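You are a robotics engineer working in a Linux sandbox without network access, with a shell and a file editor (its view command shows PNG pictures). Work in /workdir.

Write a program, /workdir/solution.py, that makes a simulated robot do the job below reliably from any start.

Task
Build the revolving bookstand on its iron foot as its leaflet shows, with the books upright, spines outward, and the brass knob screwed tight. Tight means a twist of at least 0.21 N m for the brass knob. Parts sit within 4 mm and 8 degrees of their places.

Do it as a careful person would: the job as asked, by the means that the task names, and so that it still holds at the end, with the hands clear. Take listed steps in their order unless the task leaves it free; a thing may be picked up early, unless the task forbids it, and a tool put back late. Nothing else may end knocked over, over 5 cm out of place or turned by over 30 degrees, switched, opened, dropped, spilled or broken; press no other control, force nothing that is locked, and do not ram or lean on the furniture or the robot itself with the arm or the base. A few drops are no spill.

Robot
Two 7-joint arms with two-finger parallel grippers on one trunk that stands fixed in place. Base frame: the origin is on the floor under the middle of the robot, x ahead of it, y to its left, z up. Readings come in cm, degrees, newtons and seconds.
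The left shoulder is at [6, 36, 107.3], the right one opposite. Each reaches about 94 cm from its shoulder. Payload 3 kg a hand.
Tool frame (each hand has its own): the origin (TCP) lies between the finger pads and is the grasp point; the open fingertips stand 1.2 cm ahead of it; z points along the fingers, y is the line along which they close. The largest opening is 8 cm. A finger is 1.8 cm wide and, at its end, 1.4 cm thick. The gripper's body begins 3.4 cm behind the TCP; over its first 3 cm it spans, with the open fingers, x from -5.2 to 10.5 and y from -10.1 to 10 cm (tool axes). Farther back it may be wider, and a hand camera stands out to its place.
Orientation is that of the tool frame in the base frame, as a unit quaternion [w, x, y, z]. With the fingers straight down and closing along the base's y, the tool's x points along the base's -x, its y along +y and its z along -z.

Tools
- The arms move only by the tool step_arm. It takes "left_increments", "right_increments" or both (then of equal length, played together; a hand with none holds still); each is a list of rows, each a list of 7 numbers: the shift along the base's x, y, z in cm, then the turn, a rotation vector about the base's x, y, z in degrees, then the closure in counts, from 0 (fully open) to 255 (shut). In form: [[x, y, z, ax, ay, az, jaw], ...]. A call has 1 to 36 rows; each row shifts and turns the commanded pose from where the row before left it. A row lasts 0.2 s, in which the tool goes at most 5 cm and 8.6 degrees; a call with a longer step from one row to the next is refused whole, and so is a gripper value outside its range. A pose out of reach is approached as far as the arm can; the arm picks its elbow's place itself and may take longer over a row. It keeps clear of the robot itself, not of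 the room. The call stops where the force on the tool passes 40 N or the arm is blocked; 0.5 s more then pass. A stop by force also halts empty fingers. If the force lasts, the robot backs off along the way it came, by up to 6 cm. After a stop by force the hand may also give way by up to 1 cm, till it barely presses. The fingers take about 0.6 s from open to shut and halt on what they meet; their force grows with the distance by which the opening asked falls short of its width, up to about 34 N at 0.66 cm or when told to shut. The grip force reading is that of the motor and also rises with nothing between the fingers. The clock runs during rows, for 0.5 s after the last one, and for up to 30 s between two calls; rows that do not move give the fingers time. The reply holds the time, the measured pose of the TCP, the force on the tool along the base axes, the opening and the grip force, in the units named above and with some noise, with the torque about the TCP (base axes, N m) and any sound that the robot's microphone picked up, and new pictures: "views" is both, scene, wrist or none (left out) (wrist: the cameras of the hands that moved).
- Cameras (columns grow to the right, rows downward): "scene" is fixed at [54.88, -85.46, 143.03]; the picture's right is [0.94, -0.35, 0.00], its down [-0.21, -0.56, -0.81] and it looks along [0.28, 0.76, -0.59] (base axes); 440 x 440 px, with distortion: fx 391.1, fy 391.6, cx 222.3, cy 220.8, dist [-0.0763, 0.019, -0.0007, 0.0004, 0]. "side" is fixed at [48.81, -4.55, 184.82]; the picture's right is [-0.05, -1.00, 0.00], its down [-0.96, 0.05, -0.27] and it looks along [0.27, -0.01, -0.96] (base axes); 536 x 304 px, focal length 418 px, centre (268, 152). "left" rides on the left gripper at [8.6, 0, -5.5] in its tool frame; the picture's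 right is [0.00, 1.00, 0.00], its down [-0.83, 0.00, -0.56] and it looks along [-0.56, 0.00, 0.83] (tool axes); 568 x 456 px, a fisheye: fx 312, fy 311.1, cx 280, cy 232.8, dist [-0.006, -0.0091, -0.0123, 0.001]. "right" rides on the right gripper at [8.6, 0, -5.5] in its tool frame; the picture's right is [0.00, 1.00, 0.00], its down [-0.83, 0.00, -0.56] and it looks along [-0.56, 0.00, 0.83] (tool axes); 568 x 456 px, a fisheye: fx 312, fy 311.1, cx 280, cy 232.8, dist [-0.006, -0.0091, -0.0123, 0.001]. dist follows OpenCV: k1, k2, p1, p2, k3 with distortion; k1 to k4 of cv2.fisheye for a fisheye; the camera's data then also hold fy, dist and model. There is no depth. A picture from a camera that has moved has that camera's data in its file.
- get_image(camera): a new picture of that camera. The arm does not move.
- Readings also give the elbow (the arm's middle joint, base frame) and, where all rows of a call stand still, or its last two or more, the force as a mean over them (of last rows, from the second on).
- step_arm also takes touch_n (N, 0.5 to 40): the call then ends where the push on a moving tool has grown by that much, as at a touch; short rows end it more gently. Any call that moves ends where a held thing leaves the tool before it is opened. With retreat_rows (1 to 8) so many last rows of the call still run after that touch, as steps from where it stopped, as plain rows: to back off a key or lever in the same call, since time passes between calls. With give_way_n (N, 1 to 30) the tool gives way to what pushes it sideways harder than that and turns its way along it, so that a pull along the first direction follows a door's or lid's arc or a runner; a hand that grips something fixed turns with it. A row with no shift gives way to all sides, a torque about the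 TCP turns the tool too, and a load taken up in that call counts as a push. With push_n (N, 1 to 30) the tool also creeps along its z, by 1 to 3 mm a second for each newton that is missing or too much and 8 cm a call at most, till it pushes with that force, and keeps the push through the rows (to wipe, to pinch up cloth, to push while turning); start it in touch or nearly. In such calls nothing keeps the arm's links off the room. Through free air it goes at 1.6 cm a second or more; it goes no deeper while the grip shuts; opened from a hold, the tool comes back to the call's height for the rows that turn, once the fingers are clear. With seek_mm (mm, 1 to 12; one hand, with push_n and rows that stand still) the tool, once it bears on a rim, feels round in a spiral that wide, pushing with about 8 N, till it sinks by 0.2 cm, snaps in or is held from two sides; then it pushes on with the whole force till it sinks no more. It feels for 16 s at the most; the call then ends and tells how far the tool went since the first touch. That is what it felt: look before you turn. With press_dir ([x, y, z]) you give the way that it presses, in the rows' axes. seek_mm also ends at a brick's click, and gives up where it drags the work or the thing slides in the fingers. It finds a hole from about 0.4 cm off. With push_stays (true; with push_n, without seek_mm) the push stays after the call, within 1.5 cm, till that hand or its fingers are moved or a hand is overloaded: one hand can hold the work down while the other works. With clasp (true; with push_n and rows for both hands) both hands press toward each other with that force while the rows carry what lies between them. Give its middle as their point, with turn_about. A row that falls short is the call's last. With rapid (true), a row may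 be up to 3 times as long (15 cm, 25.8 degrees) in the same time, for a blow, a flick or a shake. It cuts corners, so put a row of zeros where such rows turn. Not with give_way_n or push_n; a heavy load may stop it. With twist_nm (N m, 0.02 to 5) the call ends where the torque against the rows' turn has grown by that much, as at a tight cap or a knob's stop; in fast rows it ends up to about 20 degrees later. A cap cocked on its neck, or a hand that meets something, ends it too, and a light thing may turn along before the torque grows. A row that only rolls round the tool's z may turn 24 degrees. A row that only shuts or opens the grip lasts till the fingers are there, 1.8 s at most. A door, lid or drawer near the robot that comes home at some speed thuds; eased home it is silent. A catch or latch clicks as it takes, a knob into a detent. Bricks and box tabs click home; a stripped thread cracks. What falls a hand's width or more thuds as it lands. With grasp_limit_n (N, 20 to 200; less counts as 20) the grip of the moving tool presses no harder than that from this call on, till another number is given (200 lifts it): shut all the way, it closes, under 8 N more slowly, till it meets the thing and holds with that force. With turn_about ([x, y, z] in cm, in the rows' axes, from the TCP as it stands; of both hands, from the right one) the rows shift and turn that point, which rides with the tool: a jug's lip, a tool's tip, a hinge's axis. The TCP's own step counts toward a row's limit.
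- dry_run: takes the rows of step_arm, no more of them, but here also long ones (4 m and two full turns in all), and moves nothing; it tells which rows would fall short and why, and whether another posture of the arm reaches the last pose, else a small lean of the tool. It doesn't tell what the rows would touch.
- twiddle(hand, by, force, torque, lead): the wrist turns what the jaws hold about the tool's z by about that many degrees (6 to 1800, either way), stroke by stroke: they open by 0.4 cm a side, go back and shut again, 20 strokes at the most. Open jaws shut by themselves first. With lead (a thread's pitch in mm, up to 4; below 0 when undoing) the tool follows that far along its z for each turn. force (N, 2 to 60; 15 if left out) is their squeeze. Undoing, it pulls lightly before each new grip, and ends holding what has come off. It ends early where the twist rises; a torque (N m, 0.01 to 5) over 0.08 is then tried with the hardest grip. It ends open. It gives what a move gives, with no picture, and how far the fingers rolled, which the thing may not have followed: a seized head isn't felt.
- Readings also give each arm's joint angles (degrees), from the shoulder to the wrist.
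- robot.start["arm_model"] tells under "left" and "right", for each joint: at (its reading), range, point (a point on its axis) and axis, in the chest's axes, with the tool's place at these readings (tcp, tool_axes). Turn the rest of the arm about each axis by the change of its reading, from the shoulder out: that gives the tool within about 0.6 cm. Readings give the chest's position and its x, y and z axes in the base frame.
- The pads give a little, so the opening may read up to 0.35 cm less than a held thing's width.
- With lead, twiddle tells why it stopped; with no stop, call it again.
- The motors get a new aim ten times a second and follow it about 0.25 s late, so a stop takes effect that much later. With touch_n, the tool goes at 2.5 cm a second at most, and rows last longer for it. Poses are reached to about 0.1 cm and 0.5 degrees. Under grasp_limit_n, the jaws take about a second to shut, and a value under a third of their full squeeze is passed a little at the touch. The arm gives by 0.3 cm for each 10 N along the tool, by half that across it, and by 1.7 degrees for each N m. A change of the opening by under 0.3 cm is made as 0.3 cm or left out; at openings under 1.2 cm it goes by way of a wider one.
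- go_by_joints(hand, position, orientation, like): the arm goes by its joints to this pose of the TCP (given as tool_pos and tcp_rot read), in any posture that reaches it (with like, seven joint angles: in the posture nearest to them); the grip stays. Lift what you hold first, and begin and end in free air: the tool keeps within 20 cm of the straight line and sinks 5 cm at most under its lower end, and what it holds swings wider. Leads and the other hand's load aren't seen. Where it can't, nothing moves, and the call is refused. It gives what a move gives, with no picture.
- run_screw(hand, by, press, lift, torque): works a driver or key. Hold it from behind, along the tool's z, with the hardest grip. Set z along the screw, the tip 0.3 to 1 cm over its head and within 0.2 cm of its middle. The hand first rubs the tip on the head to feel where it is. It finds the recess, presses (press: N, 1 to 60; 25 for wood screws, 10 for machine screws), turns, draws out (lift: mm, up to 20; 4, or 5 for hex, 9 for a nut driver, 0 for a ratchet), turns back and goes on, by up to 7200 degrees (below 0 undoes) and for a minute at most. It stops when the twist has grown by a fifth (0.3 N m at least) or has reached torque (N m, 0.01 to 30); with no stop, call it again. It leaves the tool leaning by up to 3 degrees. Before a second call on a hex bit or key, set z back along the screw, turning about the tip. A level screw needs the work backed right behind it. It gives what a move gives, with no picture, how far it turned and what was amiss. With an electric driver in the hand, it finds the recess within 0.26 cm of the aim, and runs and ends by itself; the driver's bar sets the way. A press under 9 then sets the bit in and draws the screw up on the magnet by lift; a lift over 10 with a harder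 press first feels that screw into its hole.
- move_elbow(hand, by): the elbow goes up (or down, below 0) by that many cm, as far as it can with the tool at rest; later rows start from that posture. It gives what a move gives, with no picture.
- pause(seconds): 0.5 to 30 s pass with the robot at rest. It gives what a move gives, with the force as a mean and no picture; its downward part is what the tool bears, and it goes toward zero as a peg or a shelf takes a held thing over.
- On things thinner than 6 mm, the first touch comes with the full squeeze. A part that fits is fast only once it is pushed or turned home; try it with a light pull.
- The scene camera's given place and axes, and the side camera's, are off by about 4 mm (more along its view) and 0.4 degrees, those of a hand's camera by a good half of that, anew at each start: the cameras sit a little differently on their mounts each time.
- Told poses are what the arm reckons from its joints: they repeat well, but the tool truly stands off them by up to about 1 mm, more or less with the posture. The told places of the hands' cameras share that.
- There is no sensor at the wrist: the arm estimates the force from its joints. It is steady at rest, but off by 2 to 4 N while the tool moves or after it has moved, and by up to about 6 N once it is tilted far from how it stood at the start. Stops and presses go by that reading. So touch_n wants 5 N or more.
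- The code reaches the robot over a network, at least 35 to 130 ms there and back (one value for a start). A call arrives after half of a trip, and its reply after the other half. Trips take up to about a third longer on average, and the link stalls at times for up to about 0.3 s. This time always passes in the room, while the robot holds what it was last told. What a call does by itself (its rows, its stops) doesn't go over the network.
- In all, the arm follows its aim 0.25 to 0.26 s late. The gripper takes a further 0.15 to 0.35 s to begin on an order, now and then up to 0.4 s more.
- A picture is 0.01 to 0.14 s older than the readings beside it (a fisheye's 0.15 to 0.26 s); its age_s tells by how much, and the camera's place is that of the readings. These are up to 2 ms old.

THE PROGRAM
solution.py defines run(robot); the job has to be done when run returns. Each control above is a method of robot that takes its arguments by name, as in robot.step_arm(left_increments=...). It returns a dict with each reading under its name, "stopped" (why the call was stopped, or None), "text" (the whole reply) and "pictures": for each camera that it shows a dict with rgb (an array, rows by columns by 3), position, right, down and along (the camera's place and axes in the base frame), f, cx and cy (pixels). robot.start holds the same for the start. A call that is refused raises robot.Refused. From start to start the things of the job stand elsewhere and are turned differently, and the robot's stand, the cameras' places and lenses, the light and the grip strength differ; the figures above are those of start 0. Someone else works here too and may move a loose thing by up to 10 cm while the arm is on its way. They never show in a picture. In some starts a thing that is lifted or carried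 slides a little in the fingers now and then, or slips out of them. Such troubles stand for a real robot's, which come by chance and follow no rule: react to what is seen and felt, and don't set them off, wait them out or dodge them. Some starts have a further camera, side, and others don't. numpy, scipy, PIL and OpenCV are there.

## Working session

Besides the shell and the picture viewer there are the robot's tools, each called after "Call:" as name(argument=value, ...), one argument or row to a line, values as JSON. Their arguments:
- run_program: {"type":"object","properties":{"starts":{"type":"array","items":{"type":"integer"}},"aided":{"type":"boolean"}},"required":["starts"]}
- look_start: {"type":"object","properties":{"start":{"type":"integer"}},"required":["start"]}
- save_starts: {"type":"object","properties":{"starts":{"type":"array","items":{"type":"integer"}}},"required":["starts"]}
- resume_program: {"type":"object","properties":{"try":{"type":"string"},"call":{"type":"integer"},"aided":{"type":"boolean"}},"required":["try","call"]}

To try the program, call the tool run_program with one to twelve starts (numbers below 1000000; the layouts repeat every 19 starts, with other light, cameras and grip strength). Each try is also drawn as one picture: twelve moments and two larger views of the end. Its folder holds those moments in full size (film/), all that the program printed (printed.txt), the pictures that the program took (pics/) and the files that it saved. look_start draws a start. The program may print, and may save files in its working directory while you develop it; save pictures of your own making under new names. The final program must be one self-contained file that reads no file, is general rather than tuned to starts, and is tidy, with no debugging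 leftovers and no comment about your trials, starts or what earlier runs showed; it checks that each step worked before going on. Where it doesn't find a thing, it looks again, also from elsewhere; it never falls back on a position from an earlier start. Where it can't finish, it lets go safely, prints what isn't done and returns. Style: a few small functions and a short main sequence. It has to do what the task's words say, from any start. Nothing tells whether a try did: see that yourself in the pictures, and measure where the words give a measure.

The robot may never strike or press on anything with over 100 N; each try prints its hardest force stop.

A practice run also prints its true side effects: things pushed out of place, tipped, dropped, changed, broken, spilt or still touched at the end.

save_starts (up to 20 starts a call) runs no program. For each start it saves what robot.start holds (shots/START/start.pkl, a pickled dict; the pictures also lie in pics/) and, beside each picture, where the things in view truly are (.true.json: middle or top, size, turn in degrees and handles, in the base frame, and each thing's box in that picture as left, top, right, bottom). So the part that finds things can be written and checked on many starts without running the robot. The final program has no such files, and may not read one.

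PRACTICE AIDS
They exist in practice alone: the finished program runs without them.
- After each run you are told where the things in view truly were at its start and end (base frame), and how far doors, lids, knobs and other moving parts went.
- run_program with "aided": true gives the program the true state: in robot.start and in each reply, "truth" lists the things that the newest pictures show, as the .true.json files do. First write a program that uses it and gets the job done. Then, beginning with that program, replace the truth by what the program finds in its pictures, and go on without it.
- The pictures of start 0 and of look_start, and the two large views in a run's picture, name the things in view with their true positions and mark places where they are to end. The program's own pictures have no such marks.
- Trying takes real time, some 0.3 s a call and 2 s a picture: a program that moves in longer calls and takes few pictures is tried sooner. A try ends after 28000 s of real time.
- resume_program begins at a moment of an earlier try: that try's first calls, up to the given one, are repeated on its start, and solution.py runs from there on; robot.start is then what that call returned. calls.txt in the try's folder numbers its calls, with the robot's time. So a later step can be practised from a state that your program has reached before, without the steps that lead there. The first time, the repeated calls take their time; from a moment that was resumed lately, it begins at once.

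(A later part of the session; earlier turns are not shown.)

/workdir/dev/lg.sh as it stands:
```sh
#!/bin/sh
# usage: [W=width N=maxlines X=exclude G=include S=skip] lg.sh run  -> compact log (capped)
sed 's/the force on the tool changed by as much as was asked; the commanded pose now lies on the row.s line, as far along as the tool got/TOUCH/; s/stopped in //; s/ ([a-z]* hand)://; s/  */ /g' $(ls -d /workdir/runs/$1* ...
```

Call:
run_program(
  starts=[77,78,79,80],
  aided=true,
)

```text
start 77: the program ran to its end; ended at 3509 s after 1424 calls; force stops 0; side effects: none; picture: runs/034_start77/film.png
truly, at the start (base frame, cm): iron foot middle [80.8, -5.0, 77.4], turned 101.0 degrees; turning shelf middle [82.9, 13.8, 81.6], turned -89.0 degrees; divider panel middle [75.6, 28.4, 79.8], turned -91.0 degrees; divider panel middle [79.9, 28.3, 79.8], turned -91.0 degrees; divider panel middle [84.2, 28.3, 79.8], turned -91.0 degrees; divider panel middle [88.5, 28.2, 79.8], turned -91.0 degrees; corner post middle [74.6, -43.1, 80.1], turned -91.0 degrees; corner post middle [78.9, -43.2, 80.1], turned -91.0 degrees; corner post middle [83.2, -43.2, 80.1], turned -91.0 degrees; corner post middle [87.5, -43.3, 80.1], turned -91.0 degrees; red miniature book middle [59.6, 10.4, 78.7], turned 35.0 degrees; red miniature book middle [66.1, -33.7, 78.7], turned 90.0 degrees; blue miniature book middle [64.9, -21.5, 78.7], turned -91.0 degrees; blue miniature book middle [62.8, 21.6, 78.7], turned -156.0 degrees; yellow miniature book middle [67.1, 4.1, 78.7], turned 124.0 degrees; yellow miniature book middle [64.5, -42.1, 78.7], turned -126.0 degrees
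truly, at the end (base frame, cm): iron foot middle [79.0, -7.0, 77.4], turned 41.0 degrees; turning shelf middle [78.9, -7.1, 83.6], turned 31.0 degrees; divider panel middle [75.7, -10.3, 82.0], turned 31.0 degrees; divider panel middle [75.7, -3.8, 82.0], turned 121.0 degrees; divider panel middle [82.2, -3.8, 82.0], turned 31.0 degrees; divider panel middle [82.2, -10.3, 82.0], turned 121.0 degrees; corner post middle [69.2, -18.0, 75.6], turned 175.0 degrees; corner post middle [94.6, -15.8, 74.7], turned -150.0 degrees; corner post middle [73.4, -0.8, 75.6], turned -26.0 degrees; corner post middle [69.9, -4.8, 82.1], turned 32.0 degrees; red miniature book middle [59.6, 10.4, 78.7], turned 35.0 degrees; red miniature book middle [66.1, -33.7, 78.7], turned 90.0 degrees; blue miniature book middle [70.2, 9.9, 78.7], turned -150.0 degrees; blue miniature book middle [62.8, 21.6, 78.7], turned -156.0 degrees; yellow miniature book middle [82.3, 11.8, 78.7], turned -29.0 degrees; yellow miniature book middle [64.5, -42.1, 78.7], turned -126.0 degrees
no way to take the post to its place
the fingers missed the blue book
the fingers missed the blue book
the fingers missed the blue book
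the fingers missed the blue book
Not in place: post, post, post, blue book, blue book, red book, red book, green book, green book, yellow book, yellow book, top, knob

start 78: the program ran to its end; ended at 2287 s after 953 calls; force stops 0; side effects: case post on the floor; picture: runs/034_start78/film.png
truly, at the start (base frame, cm): iron foot middle [73.9, -15.4, 77.4], turned -73.0 degrees; turning shelf middle [81.5, 4.8, 81.6], turned 5.0 degrees; divider panel middle [74.7, 23.6, 79.8], turned -91.0 degrees; divider panel middle [79.0, 23.5, 79.8], turned -91.0 degrees; divider panel middle [83.3, 23.5, 79.8], turned -91.0 degrees; divider panel middle [87.6, 23.5, 79.8], turned -91.0 degrees; corner post middle [74.0, -47.9, 80.1], turned -91.0 degrees; corner post middle [78.3, -47.9, 80.1], turned -91.0 degrees; corner post middle [82.6, -48.0, 80.1], turned -91.0 degrees; corner post middle [86.9, -48.0, 80.1], turned -91.0 degrees; red miniature book middle [65.0, 5.1, 78.7], turned -97.0 degrees; red miniature book middle [64.1, -38.3, 78.7], turned -91.0 degrees; blue miniature book middle [64.2, -26.3, 78.7], turned -91.0 degrees; blue miniature book middle [63.6, -1.4, 78.7], turned 23.0 degrees; yellow miniature book middle [90.3, -14.4, 78.7], turned -13.0 degrees; yellow miniature book middle [61.2, -47.5, 78.7], turned 1.0 degrees
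truly, at the end (base frame, cm): iron foot middle [73.9, -15.4, 77.4], turned -73.0 degrees; turning shelf middle [74.0, -15.4, 83.6], turned 67.0 degrees; divider panel middle [74.7, -10.8, 82.0], turned -113.0 degrees; divider panel middle [73.2, -19.9, 82.0], turned -113.0 degrees; divider panel middle [69.4, -14.6, 82.0], turned -23.0 degrees; divider panel middle [78.4, -16.2, 82.1], turned -24.0 degrees; corner post middle [77.4, -24.1, 82.1], turned 107.0 degrees; corner post middle [33.1, -19.9, 0.7], turned 104.0 degrees; corner post middle [65.2, -18.8, 83.0], turned -173.0 degrees; corner post middle [81.8, -14.0, 82.1], turned -100.0 degrees; red miniature book middle [65.0, 5.1, 78.7], turned -97.0 degrees; red miniature book middle [64.1, -38.3, 78.7], turned -91.0 degrees; blue miniature book middle [64.2, -26.3, 78.7], turned -91.0 degrees; blue miniature book middle [63.6, -1.4, 78.7], turned 23.0 degrees; yellow miniature book middle [69.8, -0.5, 78.7], turned -30.0 degrees; yellow miniature book middle [61.2, -47.5, 78.7], turned 1.0 degrees
the right hand didn't get through (stopped in row 4 (right hand): the force on the tool changed by as much as was asked; the commanded pose now lies on the row's line, as far along as the tool got)
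no way to take the post to its place
no way to take the post to its place
no way to take the post to its place
no way to take the post to its place
no way to take the post to its place

start 79: the program did not end by itself; ended at 1012 s after 488 calls; force stops 0; side effects: none; picture: runs/034_start79/film.png
truly, at the start (base frame, cm): iron foot middle [82.9, -1.7, 77.4], turned 5.0 degrees; turning shelf middle [81.0, 15.0, 81.6], turned -88.0 degrees; divider panel middle [73.5, 29.5, 79.8], turned -90.0 degrees; divider panel middle [77.8, 29.5, 79.8], turned -90.0 degrees; divider panel middle [82.1, 29.5, 79.8], turned -90.0 degrees; divider panel middle [86.4, 29.5, 79.8], turned -90.0 degrees; corner post middle [73.5, -42.0, 80.1], turned -90.0 degrees; corner post middle [77.8, -42.0, 80.1], turned -90.0 degrees; corner post middle [82.1, -42.0, 80.1], turned -90.0 degrees; corner post middle [86.4, -42.0, 80.1], turned -90.0 degrees; red miniature book middle [60.0, 10.8, 78.7], turned 162.0 degrees; red miniature book middle [70.1, -29.0, 78.7], turned -180.0 degrees; blue miniature book middle [65.8, -19.3, 78.7], turned 8.0 degrees; blue miniature book middle [66.0, 11.2, 78.7], turned -8.0 degrees; yellow miniature book middle [61.5, 0.5, 78.7], turned -22.0 degrees; yellow miniature book middle [60.2, -32.8, 78.7], turned -14.0 degrees
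truly, at the end (base frame, cm): iron foot middle [78.0, -4.1, 77.4], turned 5.0 degrees; turning shelf middle [78.0, -4.0, 83.6], turned 112.0 degrees; divider panel middle [80.6, -7.7, 82.0], turned 112.0 degrees; divider panel middle [75.3, -0.3, 82.0], turned -68.0 degrees; divider panel middle [81.6, -1.4, 82.0], turned 22.0 degrees; divider panel middle [74.1, -6.4, 82.1], turned 22.0 degrees; corner post middle [85.6, 6.4, 77.4], turned 56.0 degrees; corner post middle [73.3, -10.3, 82.0], turned 30.0 degrees; corner post middle [82.2, 18.3, 75.6], turned 166.0 degrees; corner post middle [83.7, -5.7, 78.9], turned -124.0 degrees; red miniature book middle [60.0, 10.8, 78.7], turned 162.0 degrees; red miniature book middle [70.1, -29.0, 78.7], turned -180.0 degrees; blue miniature book middle [78.5, -8.4, 82.1], turned 22.0 degrees; blue miniature book middle [76.2, -11.1, 82.1], turned 22.0 degrees; yellow miniature book middle [61.5, 0.5, 78.7], turned -22.0 degrees; yellow miniature book middle [60.2, -32.8, 78.7], turned -14.0 degrees

start 80: the program ran to its end; ended at 1372 s after 696 calls; force stops 1, the hardest at 57 N; side effects: case post on the floor; picture: runs/034_start80/film.png
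truly, at the start (base frame, cm): iron foot middle [78.0, -12.6, 77.4], turned -91.0 degrees; turning shelf middle [82.0, 8.8, 81.6], turned -89.0 degrees; divider panel middle [74.8, 23.4, 79.8], turned -91.0 degrees; divider panel middle [79.1, 23.3, 79.8], turned -91.0 degrees; divider panel middle [83.4, 23.2, 79.8], turned -91.0 degrees; divider panel middle [87.7, 23.2, 79.8], turned -91.0 degrees; corner post middle [73.3, -48.1, 80.1], turned -91.0 degrees; corner post middle [77.6, -48.1, 80.1], turned -91.0 degrees; corner post middle [81.9, -48.2, 80.1], turned -91.0 degrees; corner post middle [86.2, -48.3, 80.1], turned -91.0 degrees; red miniature book middle [61.8, 6.4, 78.7], turned 118.0 degrees; red miniature book middle [61.8, -46.8, 78.7], turned -95.0 degrees; blue miniature book middle [64.6, -27.9, 78.7], turned 88.0 degrees; blue miniature book middle [65.5, -10.8, 78.7], turned -25.0 degrees; yellow miniature book middle [72.3, -2.0, 78.7], turned -99.0 degrees; yellow miniature book middle [68.8, -44.4, 78.7], turned -18.0 degrees
truly, at the end (base frame, cm): iron foot middle [69.1, -15.0, 77.4], turned 118.0 degrees; turning shelf middle [69.1, -15.0, 83.6], turned 22.0 degrees; divider panel middle [65.4, -17.7, 82.0], turned 22.0 degrees; divider panel middle [75.2, -27.8, 76.5], turned 30.0 degrees; divider panel middle [66.4, -11.3, 82.0], turned -68.0 degrees; divider panel middle [72.9, -12.3, 82.0], turned 22.0 degrees; corner post middle [25.9, 13.8, 0.7], turned -135.0 degrees; corner post middle [60.9, -22.4, 77.5], turned 55.0 degrees; corner post middle [68.8, -17.9, 78.9], turned -60.0 degrees; corner post middle [72.8, -6.4, 82.1], turned -57.0 degrees; red miniature book middle [61.8, 6.4, 78.7], turned 118.0 degrees;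 red miniature book middle [68.4, -10.5, 82.1], turned -159.0 degrees; blue miniature book middle [63.6, -12.7, 82.1], turned -66.0 degrees; blue miniature book middle [64.7, -15.6, 82.1], turned -65.0 degrees; yellow miniature book middle [72.3, -2.0, 78.7], turned -99.0 degrees; yellow miniature book middle [68.8, -44.4, 78.7], turned -18.0 degrees
the fingers missed the blue book
the right hand didn't get through (stopped in row 4 (right hand): the force on the tool changed by as much as was asked; the commanded pose now lies on the row's line, as far along as the tool got)
the right hand didn't get through (stopped in row 11 (right hand): the force on the tool passed its limit at 57 N (the readings are from after the stop); the commanded pose is now the measured one)
the left hand didn't get through (stopped in row 28 (left hand): the arm was blocked (forearm on something outside); the commanded pose is now the measured one)
the left hand didn't get through (out of reach)
the left hand didn't get through (stopped in row 16 (left hand): the arm was blocked (forearm on something outside); the commanded pose is now the measured one)
```

```bash
cd /workdir; for s in 77 78 79 80; do mkdir -p keep/034_start$s; cp -rl runs/034_start$s/pics runs/034_start$s/state.pkl runs/034_start$s/log.txt keep/034_start$s/; done; G="follow|TROUBLE|heard|recognise [TF]|Error|File" N=45 W=170 sh dev/lg.sh 034_start79; tail -12 runs/034_start79/log.txt | cut -c1-160
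```

```text
 49 c28 -> recognise True placed 0; weak/tilted: 
 49 c28 follow right foot ASIDE cost 2.0 [82.88 -1.66 74.91 y-0.4 t0.0] -> [78.00 -4.00 74.90 y-0.0 t0.0]
 94 c44 follow left shelf PLACE cost 2.3 [80.94 15.02 74.89 y2.1 t0.0] -> [78.00 -4.06 76.90 y-45.2 t0.0]
 142 c71 follow left divider PLACE cost 0.1 [82.01 29.52 75.10 y89.0 t0.0] -> [74.02 -1.78 77.30 y-44.6 t0.0]
 177 c92 follow left divider SPIN 30 cost 6.7 [73.43 29.51 75.10 y90.2 t0.0] -> [78.06 0.49 77.29 y75.3 t0.0]
 205 c102 follow left divider PLACE cost 2.0 [73.43 29.51 75.10 y90.2 t0.0] -> [77.92 0.54 77.29 y75.6 t0.0]
 242 c125 follow left divider SPIN -45 cost 7.5 [77.70 29.50 75.10 y89.6 t0.0] -> [74.59 -7.38 77.28 y-149.6 t0.0]
 270 c135 follow left divider PLACE cost 2.5 [77.70 29.50 75.10 y89.6 t0.0] -> [74.67 -7.21 77.28 y-148.8 t0.1]
 310 c158 follow left divider SPIN -15 cost 23.8 [86.31 29.50 75.10 y89.7 t0.0] -> [67.25 20.75 74.90 y0.0 t0.0]
 343 c170 follow left divider ASIDE cost 19.5 [86.31 29.50 75.10 y89.7 t0.0] -> [67.25 20.75 74.90 y-150.0 t0.0]
 378 c186 follow right divider PLACE cost 3.4 [67.22 20.69 74.90 y-149.6 t0.0] -> [80.20 -8.00 77.27 y-73.8 t0.1]
 416 c209 follow right post PLACE cost 0.0 [82.18 -41.92 75.40 y-94.9 t0.0] -> [73.36 -12.19 77.36 y76.3 t0.1]
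 452 c231 follow right post PLACE cost 0.1 [73.58 -41.91 75.40 y-91.1 t0.0] -> [69.62 0.49 77.38 y-103.7 t0.1]
 482 c253 follow right post PLACE cost 4.0 [77.89 -41.92 75.40 y-91.8 t0.0] -> [86.07 -8.48 77.36 y121.0 t0.1]
 512 c273 follow right post PLACE cost 4.7 [86.49 -41.90 75.40 y-92.0 t0.0] -> [82.42 4.13 77.38 y15.9 t0.1]
 539 c292 follow right blue book SPIN -90 cost 6.0 [65.81 -19.22 74.90 y-82.7 t0.0] -> [78.70 -10.24 78.26 y-73.7 t0.1]
 565 c302 follow right blue book PLACE cost 0.0 [65.81 -19.22 74.90 y-82.7 t0.0] -> [79.44 -10.00 78.26 y-67.2 t0.1]
 604 c327 follow right blue book PLACE cost 0.6 [65.96 11.24 74.91 y-97.9 t0.0] -> [76.44 -11.26 78.25 y-67.0 t0.1]
 634 c345 * r 2 heard: thud [77.33, -13.54, 85.22] F [-0.4, 0.0, -0.3] o 4.3
 687 c374 -> recognise False placed 6; weak/tilted: divider [74.20 -6.68 77.26 y-158.1 t0.1] s0.40/25 T[ 0.09 -0.29 -0.11]; post [78.92 -2.37 79.10 y50.6 t82.9] s0.49/20 
 784 c411 -> recognise False placed 6; weak/tilted: divider [74.21 -6.67 77.27 y-158.1 t0.1] s0.37/25 T[ 0.11 -0.27 -0.1 ]; post [83.34 22.85 75.60 y-5.8 t90.0] s0.45/418
 867 c438 -> recognise False placed 6; weak/tilted: divider [74.21 -6.67 77.27 y-158.1 t0.1] s0.36/25 T[ 0.11 -0.28 -0.1 ]; post [83.36 22.84 75.67 y-20.6 t89.6] s0.43/63
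 941 c464 -> recognise False placed 6; weak/tilted: divider [74.20 -6.68 77.26 y-158.1 t0.1] s0.37/25 T[ 0.1 -0.28 -0.11]; post [83.04 22.79 74.01 y-12.8 t80.7] s0.42/412
 629 c342    -> steer err [ 0.    0.05 -0.01  0.17  0.13  0.25]
 634 c345    * r 2  heard: thud [77.33, -13.54, 85.22] F [-0.4, 0.0, -0.3] o 4.3
 635 c347   -> confirm blue book [76.26 -11.23 78.25 y-67.6 t0.1] s0.56/35 T[ 0.06 -0.14 -0.05]
 687 c374 recognise 12 views
 687 c374  -> recognise False placed 6; weak/tilted: divider [74.20 -6.68 77.26 y-158.1 t0.1] s0.40/25 T[ 0.09 -0.29 -0.11]; post [78.92 -2.37 79.10 y50.6 t82.9
 784 c411 recognise 24 views
 784 c411  -> recognise False placed 6; weak/tilted: divider [74.21 -6.67 77.27 y-158.1 t0.1] s0.37/25 T[ 0.11 -0.27 -0.1 ]; post [83.34 22.85 75.60 y-5.8 t90.0
 867 c438 recognise 36 views
 867 c438  -> recognise False placed 6; weak/tilted: divider [74.21 -6.67 77.27 y-158.1 t0.1] s0.36/25 T[ 0.11 -0.28 -0.1 ]; post [83.36 22.84 75.67 y-20.6 t89.
 941 c464 recognise 48 views
 941 c464  -> recognise False placed 6; weak/tilted: divider [74.20 -6.68 77.26 y-158.1 t0.1] s0.37/25 T[ 0.1  -0.28 -0.11]; post [83.04 22.79 74.01 y-12.8 t80.
1012 c488 recognise 59 viewscp: cannot stat 'runs/034_start79/state.pkl': No such file or directory
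```

View /workdir/runs/034_start79/film.png

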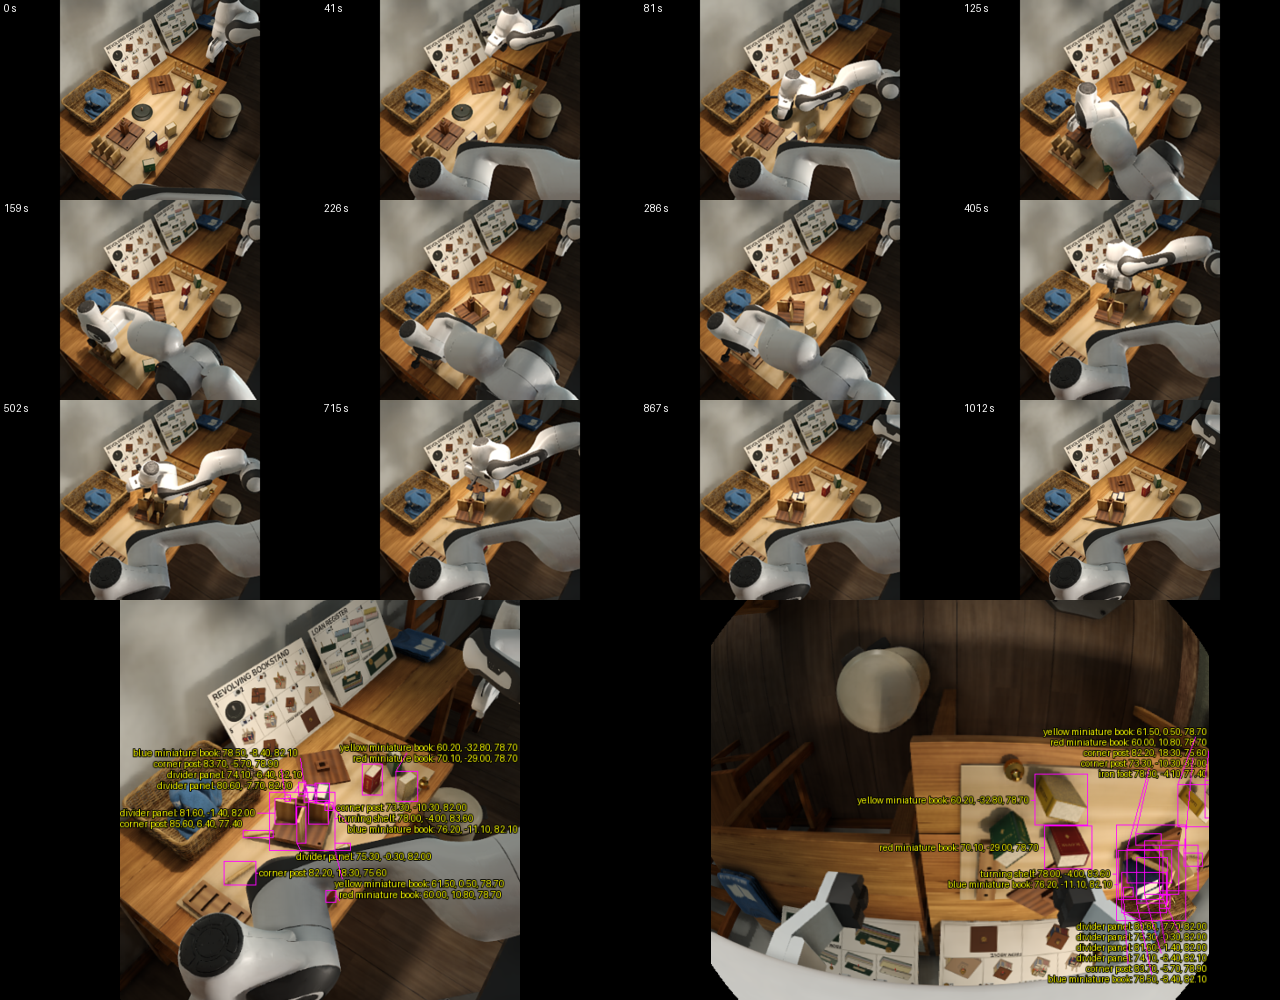

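```bash
cd /workdir; for s in 77 78 80; do echo "== $s"; G="follow|TROUBLE|heard|recognise [TF]|Error|File" N=300 W=135 sh dev/lg.sh 034_start$s > /tmp/l.txt; n=$(grep -n -E "heard|TROUBLE" /tmp/l.txt | head -1 | cut -d: -f1); sed -n "$((n-4)),$((n+8))p" /tmp/l.txt; done
```

```text
== 77
 596 c335 follow right post PLACE cost 4.0 [78.88 -43.18 75.40 y-88.6 t0.0] -> [87.34 -11.11 77.37 y-86.1 t0.0]
 624 c357 follow right post PLACE cost 4.4 [87.50 -43.29 75.40 y-85.5 t0.0] -> [83.07 1.41 77.38 y-116.2 t0.0]
 661 c378 follow right blue book SPIN 15 cost 4.4 [64.94 -21.44 74.81 y179.4 t0.4] -> [73.29 -9.64 78.28 y-145.9 t0.0]
 675 c387 follow right blue book PLACE cost 0.1 [64.94 -21.44 74.81 y179.4 t0.4] -> [73.04 -9.22 78.28 y-151.2 t0.0]
 701 c403 * r 2 heard: thud, thud [70.82, -10.47, 85.35] F [0.5, -0.7, -0.9] o 4.3
 752 c432 -> recognise False placed 5; weak/tilted: post [71.37 -4.91 76.20 y149.5 t85.9] s0.51/112 T[0.03 0.1 0.26]; post [81.39 1.94 
 850 c470 -> recognise False placed 5; weak/tilted: post [81.34 2.02 77.54 y110.6 t8.7] s0.59/391 T[ 0.05 0.09 -0.01]; post [71.41 -4.9
 931 c497 -> recognise False placed 5; weak/tilted: post [81.34 2.01 77.54 y114.4 t8.7] s0.60/535 T[ 0.05 0.08 -0.02]; post [71.44 -4.9
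1003 c523 -> recognise False placed 5; weak/tilted: post [81.34 2.01 77.53 y105.6 t8.6] s0.61/697 T[ 0.06 0.08 -0.02]; post [71.41 -4.9
1074 c547 -> recognise False placed 5; weak/tilted: post [81.34 1.99 77.53 y97.7 t8.7] s0.61/821 T[ 0.06 0.07 -0.03]; post [71.38 -4.94
1074 c547 follow left post PLACE cost 1.1 [81.34 1.99 77.53 y97.7 t8.7] -> [69.94 -4.77 77.33 y-74.3 t0.2]
1137 c570 follow left yellow book ASIDE cost 2.2 [67.17 4.10 74.90 y33.8 t0.0] -> [68.25 6.50 74.90 y30.0 t0.0]
1177 c585 follow left yellow book ASIDE cost 3.1 [68.26 6.46 74.90 y30.5 t0.0] -> [70.25 10.00 74.90 y-30.0 t0.0]
== 78
 462 c252 follow right post PLACE cost 0.0 [78.25 -47.90 75.40 y88.5 t0.0] -> [64.80 -17.58 77.38 y29.2 t0.1]
 488 c274 follow right post PLACE cost 2.0 [86.84 -47.95 75.40 y88.1 t0.0] -> [82.93 -13.00 77.38 y44.1 t0.1]
 524 c297 follow right blue book SPIN 60 cost 5.4 [64.16 -26.29 74.90 y179.2 t0.0] -> [67.99 -17.48 78.28 y-150.6 t0.1]
 543 c306 follow right blue book SPIN -6 cost 4.2 [64.16 -26.29 74.90 y179.2 t0.0] -> [67.62 -16.22 78.28 y-163.2 t0.1]
 550 c311 TROUBLE the right hand didn't get through (row 4 TOUCH)
 553 c313 * r 2 heard: thud [64.94, -11.84, 88.05] F [-1.6, -1.1, 1.7] o 3.8
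 554 c314 * r 4 heard: thud [65.0, -11.85, 91.5] F [-0.9, -0.3, 0.0] o 3.8
 606 c342 -> recognise False placed 6; weak/tilted: divider [70.69 -12.03 77.28 y119.9 t0.1] s0.35/25 T[ 0.19 0.16 -0.09]; divider [77.
 647 c354 -> recognise False placed 6; weak/tilted: divider [70.71 -12.04 77.28 y119.8 t0.1] s0.30/25 T[ 0.21 0.16 -0.09]; divider [77.
 719 c381 -> recognise False placed 6; weak/tilted: divider [70.70 -12.03 77.27 y119.9 t0.0] s0.30/25 T[ 0.2 0.16 -0.1 ]; divider [77.0
 793 c407 -> recognise False placed 6; weak/tilted: divider [70.70 -12.02 77.27 y119.9 t0.0] s0.30/25 T[ 0.21 0.17 -0.1 ]; divider [77.
 863 c433 -> recognise False placed 6; weak/tilted: divider [70.71 -12.02 77.27 y119.8 t0.0] s0.30/25 T[ 0.21 0.17 -0.1 ]; divider [77.
 863 c433 TROUBLE no way to take the post to its place
== 80
 430 c243 follow right post PLACE cost 0.0 [73.22 -48.18 75.40 y-91.6 t0.0] -> [66.38 -6.14 77.40 y-163.8 t0.0]
 461 c265 follow right post PLACE cost 0.0 [77.54 -48.27 75.40 y-91.3 t0.0] -> [71.74 -24.02 77.41 y-28.8 t0.0]
 491 c287 follow right post PLACE cost 2.0 [86.17 -48.42 75.40 y-81.8 t0.0] -> [78.01 -12.65 77.40 y-119.0 t0.0]
 532 c311 follow right blue book PLACE cost 0.1 [64.87 0.53 74.90 y148.3 t0.0] -> [64.22 -11.24 78.30 y151.1 t0.0]
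 548 c317 TROUBLE the fingers missed the blue book
 607 c348 -> recognise True placed 9; weak/tilted: 
 607 c348 follow left blue book ASIDE cost 11.7 [64.81 0.58 74.90 y150.3 t0.0] -> [64.75 0.50 74.90 y150.0 t0.0]
 637 c363 follow right blue book PLACE cost 0.7 [64.74 0.48 74.90 y149.8 t0.0] -> [64.13 -11.21 78.29 y151.1 t0.0]
 684 c390 follow right blue book ASIDE cost 13.1 [64.57 -27.96 74.91 y-2.1 t0.0] -> [63.50 -39.25 74.90 y-0.0 t0.0]
 710 c405 follow right blue book PLACE cost 0.0 [63.47 -39.22 74.90 y-0.9 t0.0] -> [65.77 -8.41 78.29 y151.2 t0.0]
 755 c432 follow right red book SPIN 45 cost 5.0 [61.76 -46.98 74.90 y175.0 t0.0] -> [68.39 -8.92 78.29 y106.2 t0.1]
 772 c441 follow right red book SPIN 15 cost 4.3 [61.76 -46.98 74.90 y175.0 t0.0] -> [67.44 -9.23 78.29 y114.8 t0.1]
 787 c450 follow right red book PLACE cost 0.0 [61.76 -46.98 74.90 y175.0 t0.0] -> [68.05 -9.03 78.28 y109.1 t0.1]
```

```bash
cd /workdir; ls; wc -l src/*
```

```text
dev
keep
pics
runs
shots
solution.py
src
start0
v
   92 src/a_base.py
  153 src/b_shapes.py
  276 src/c_vision.py
  108 src/d_arm.py
   61 src/e_books.py
  148 src/f_find.py
  153 src/g_plan.py
  238 src/h_bench.py
  223 src/i_hands.py
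  236 src/j_job.py
 1688 total
```

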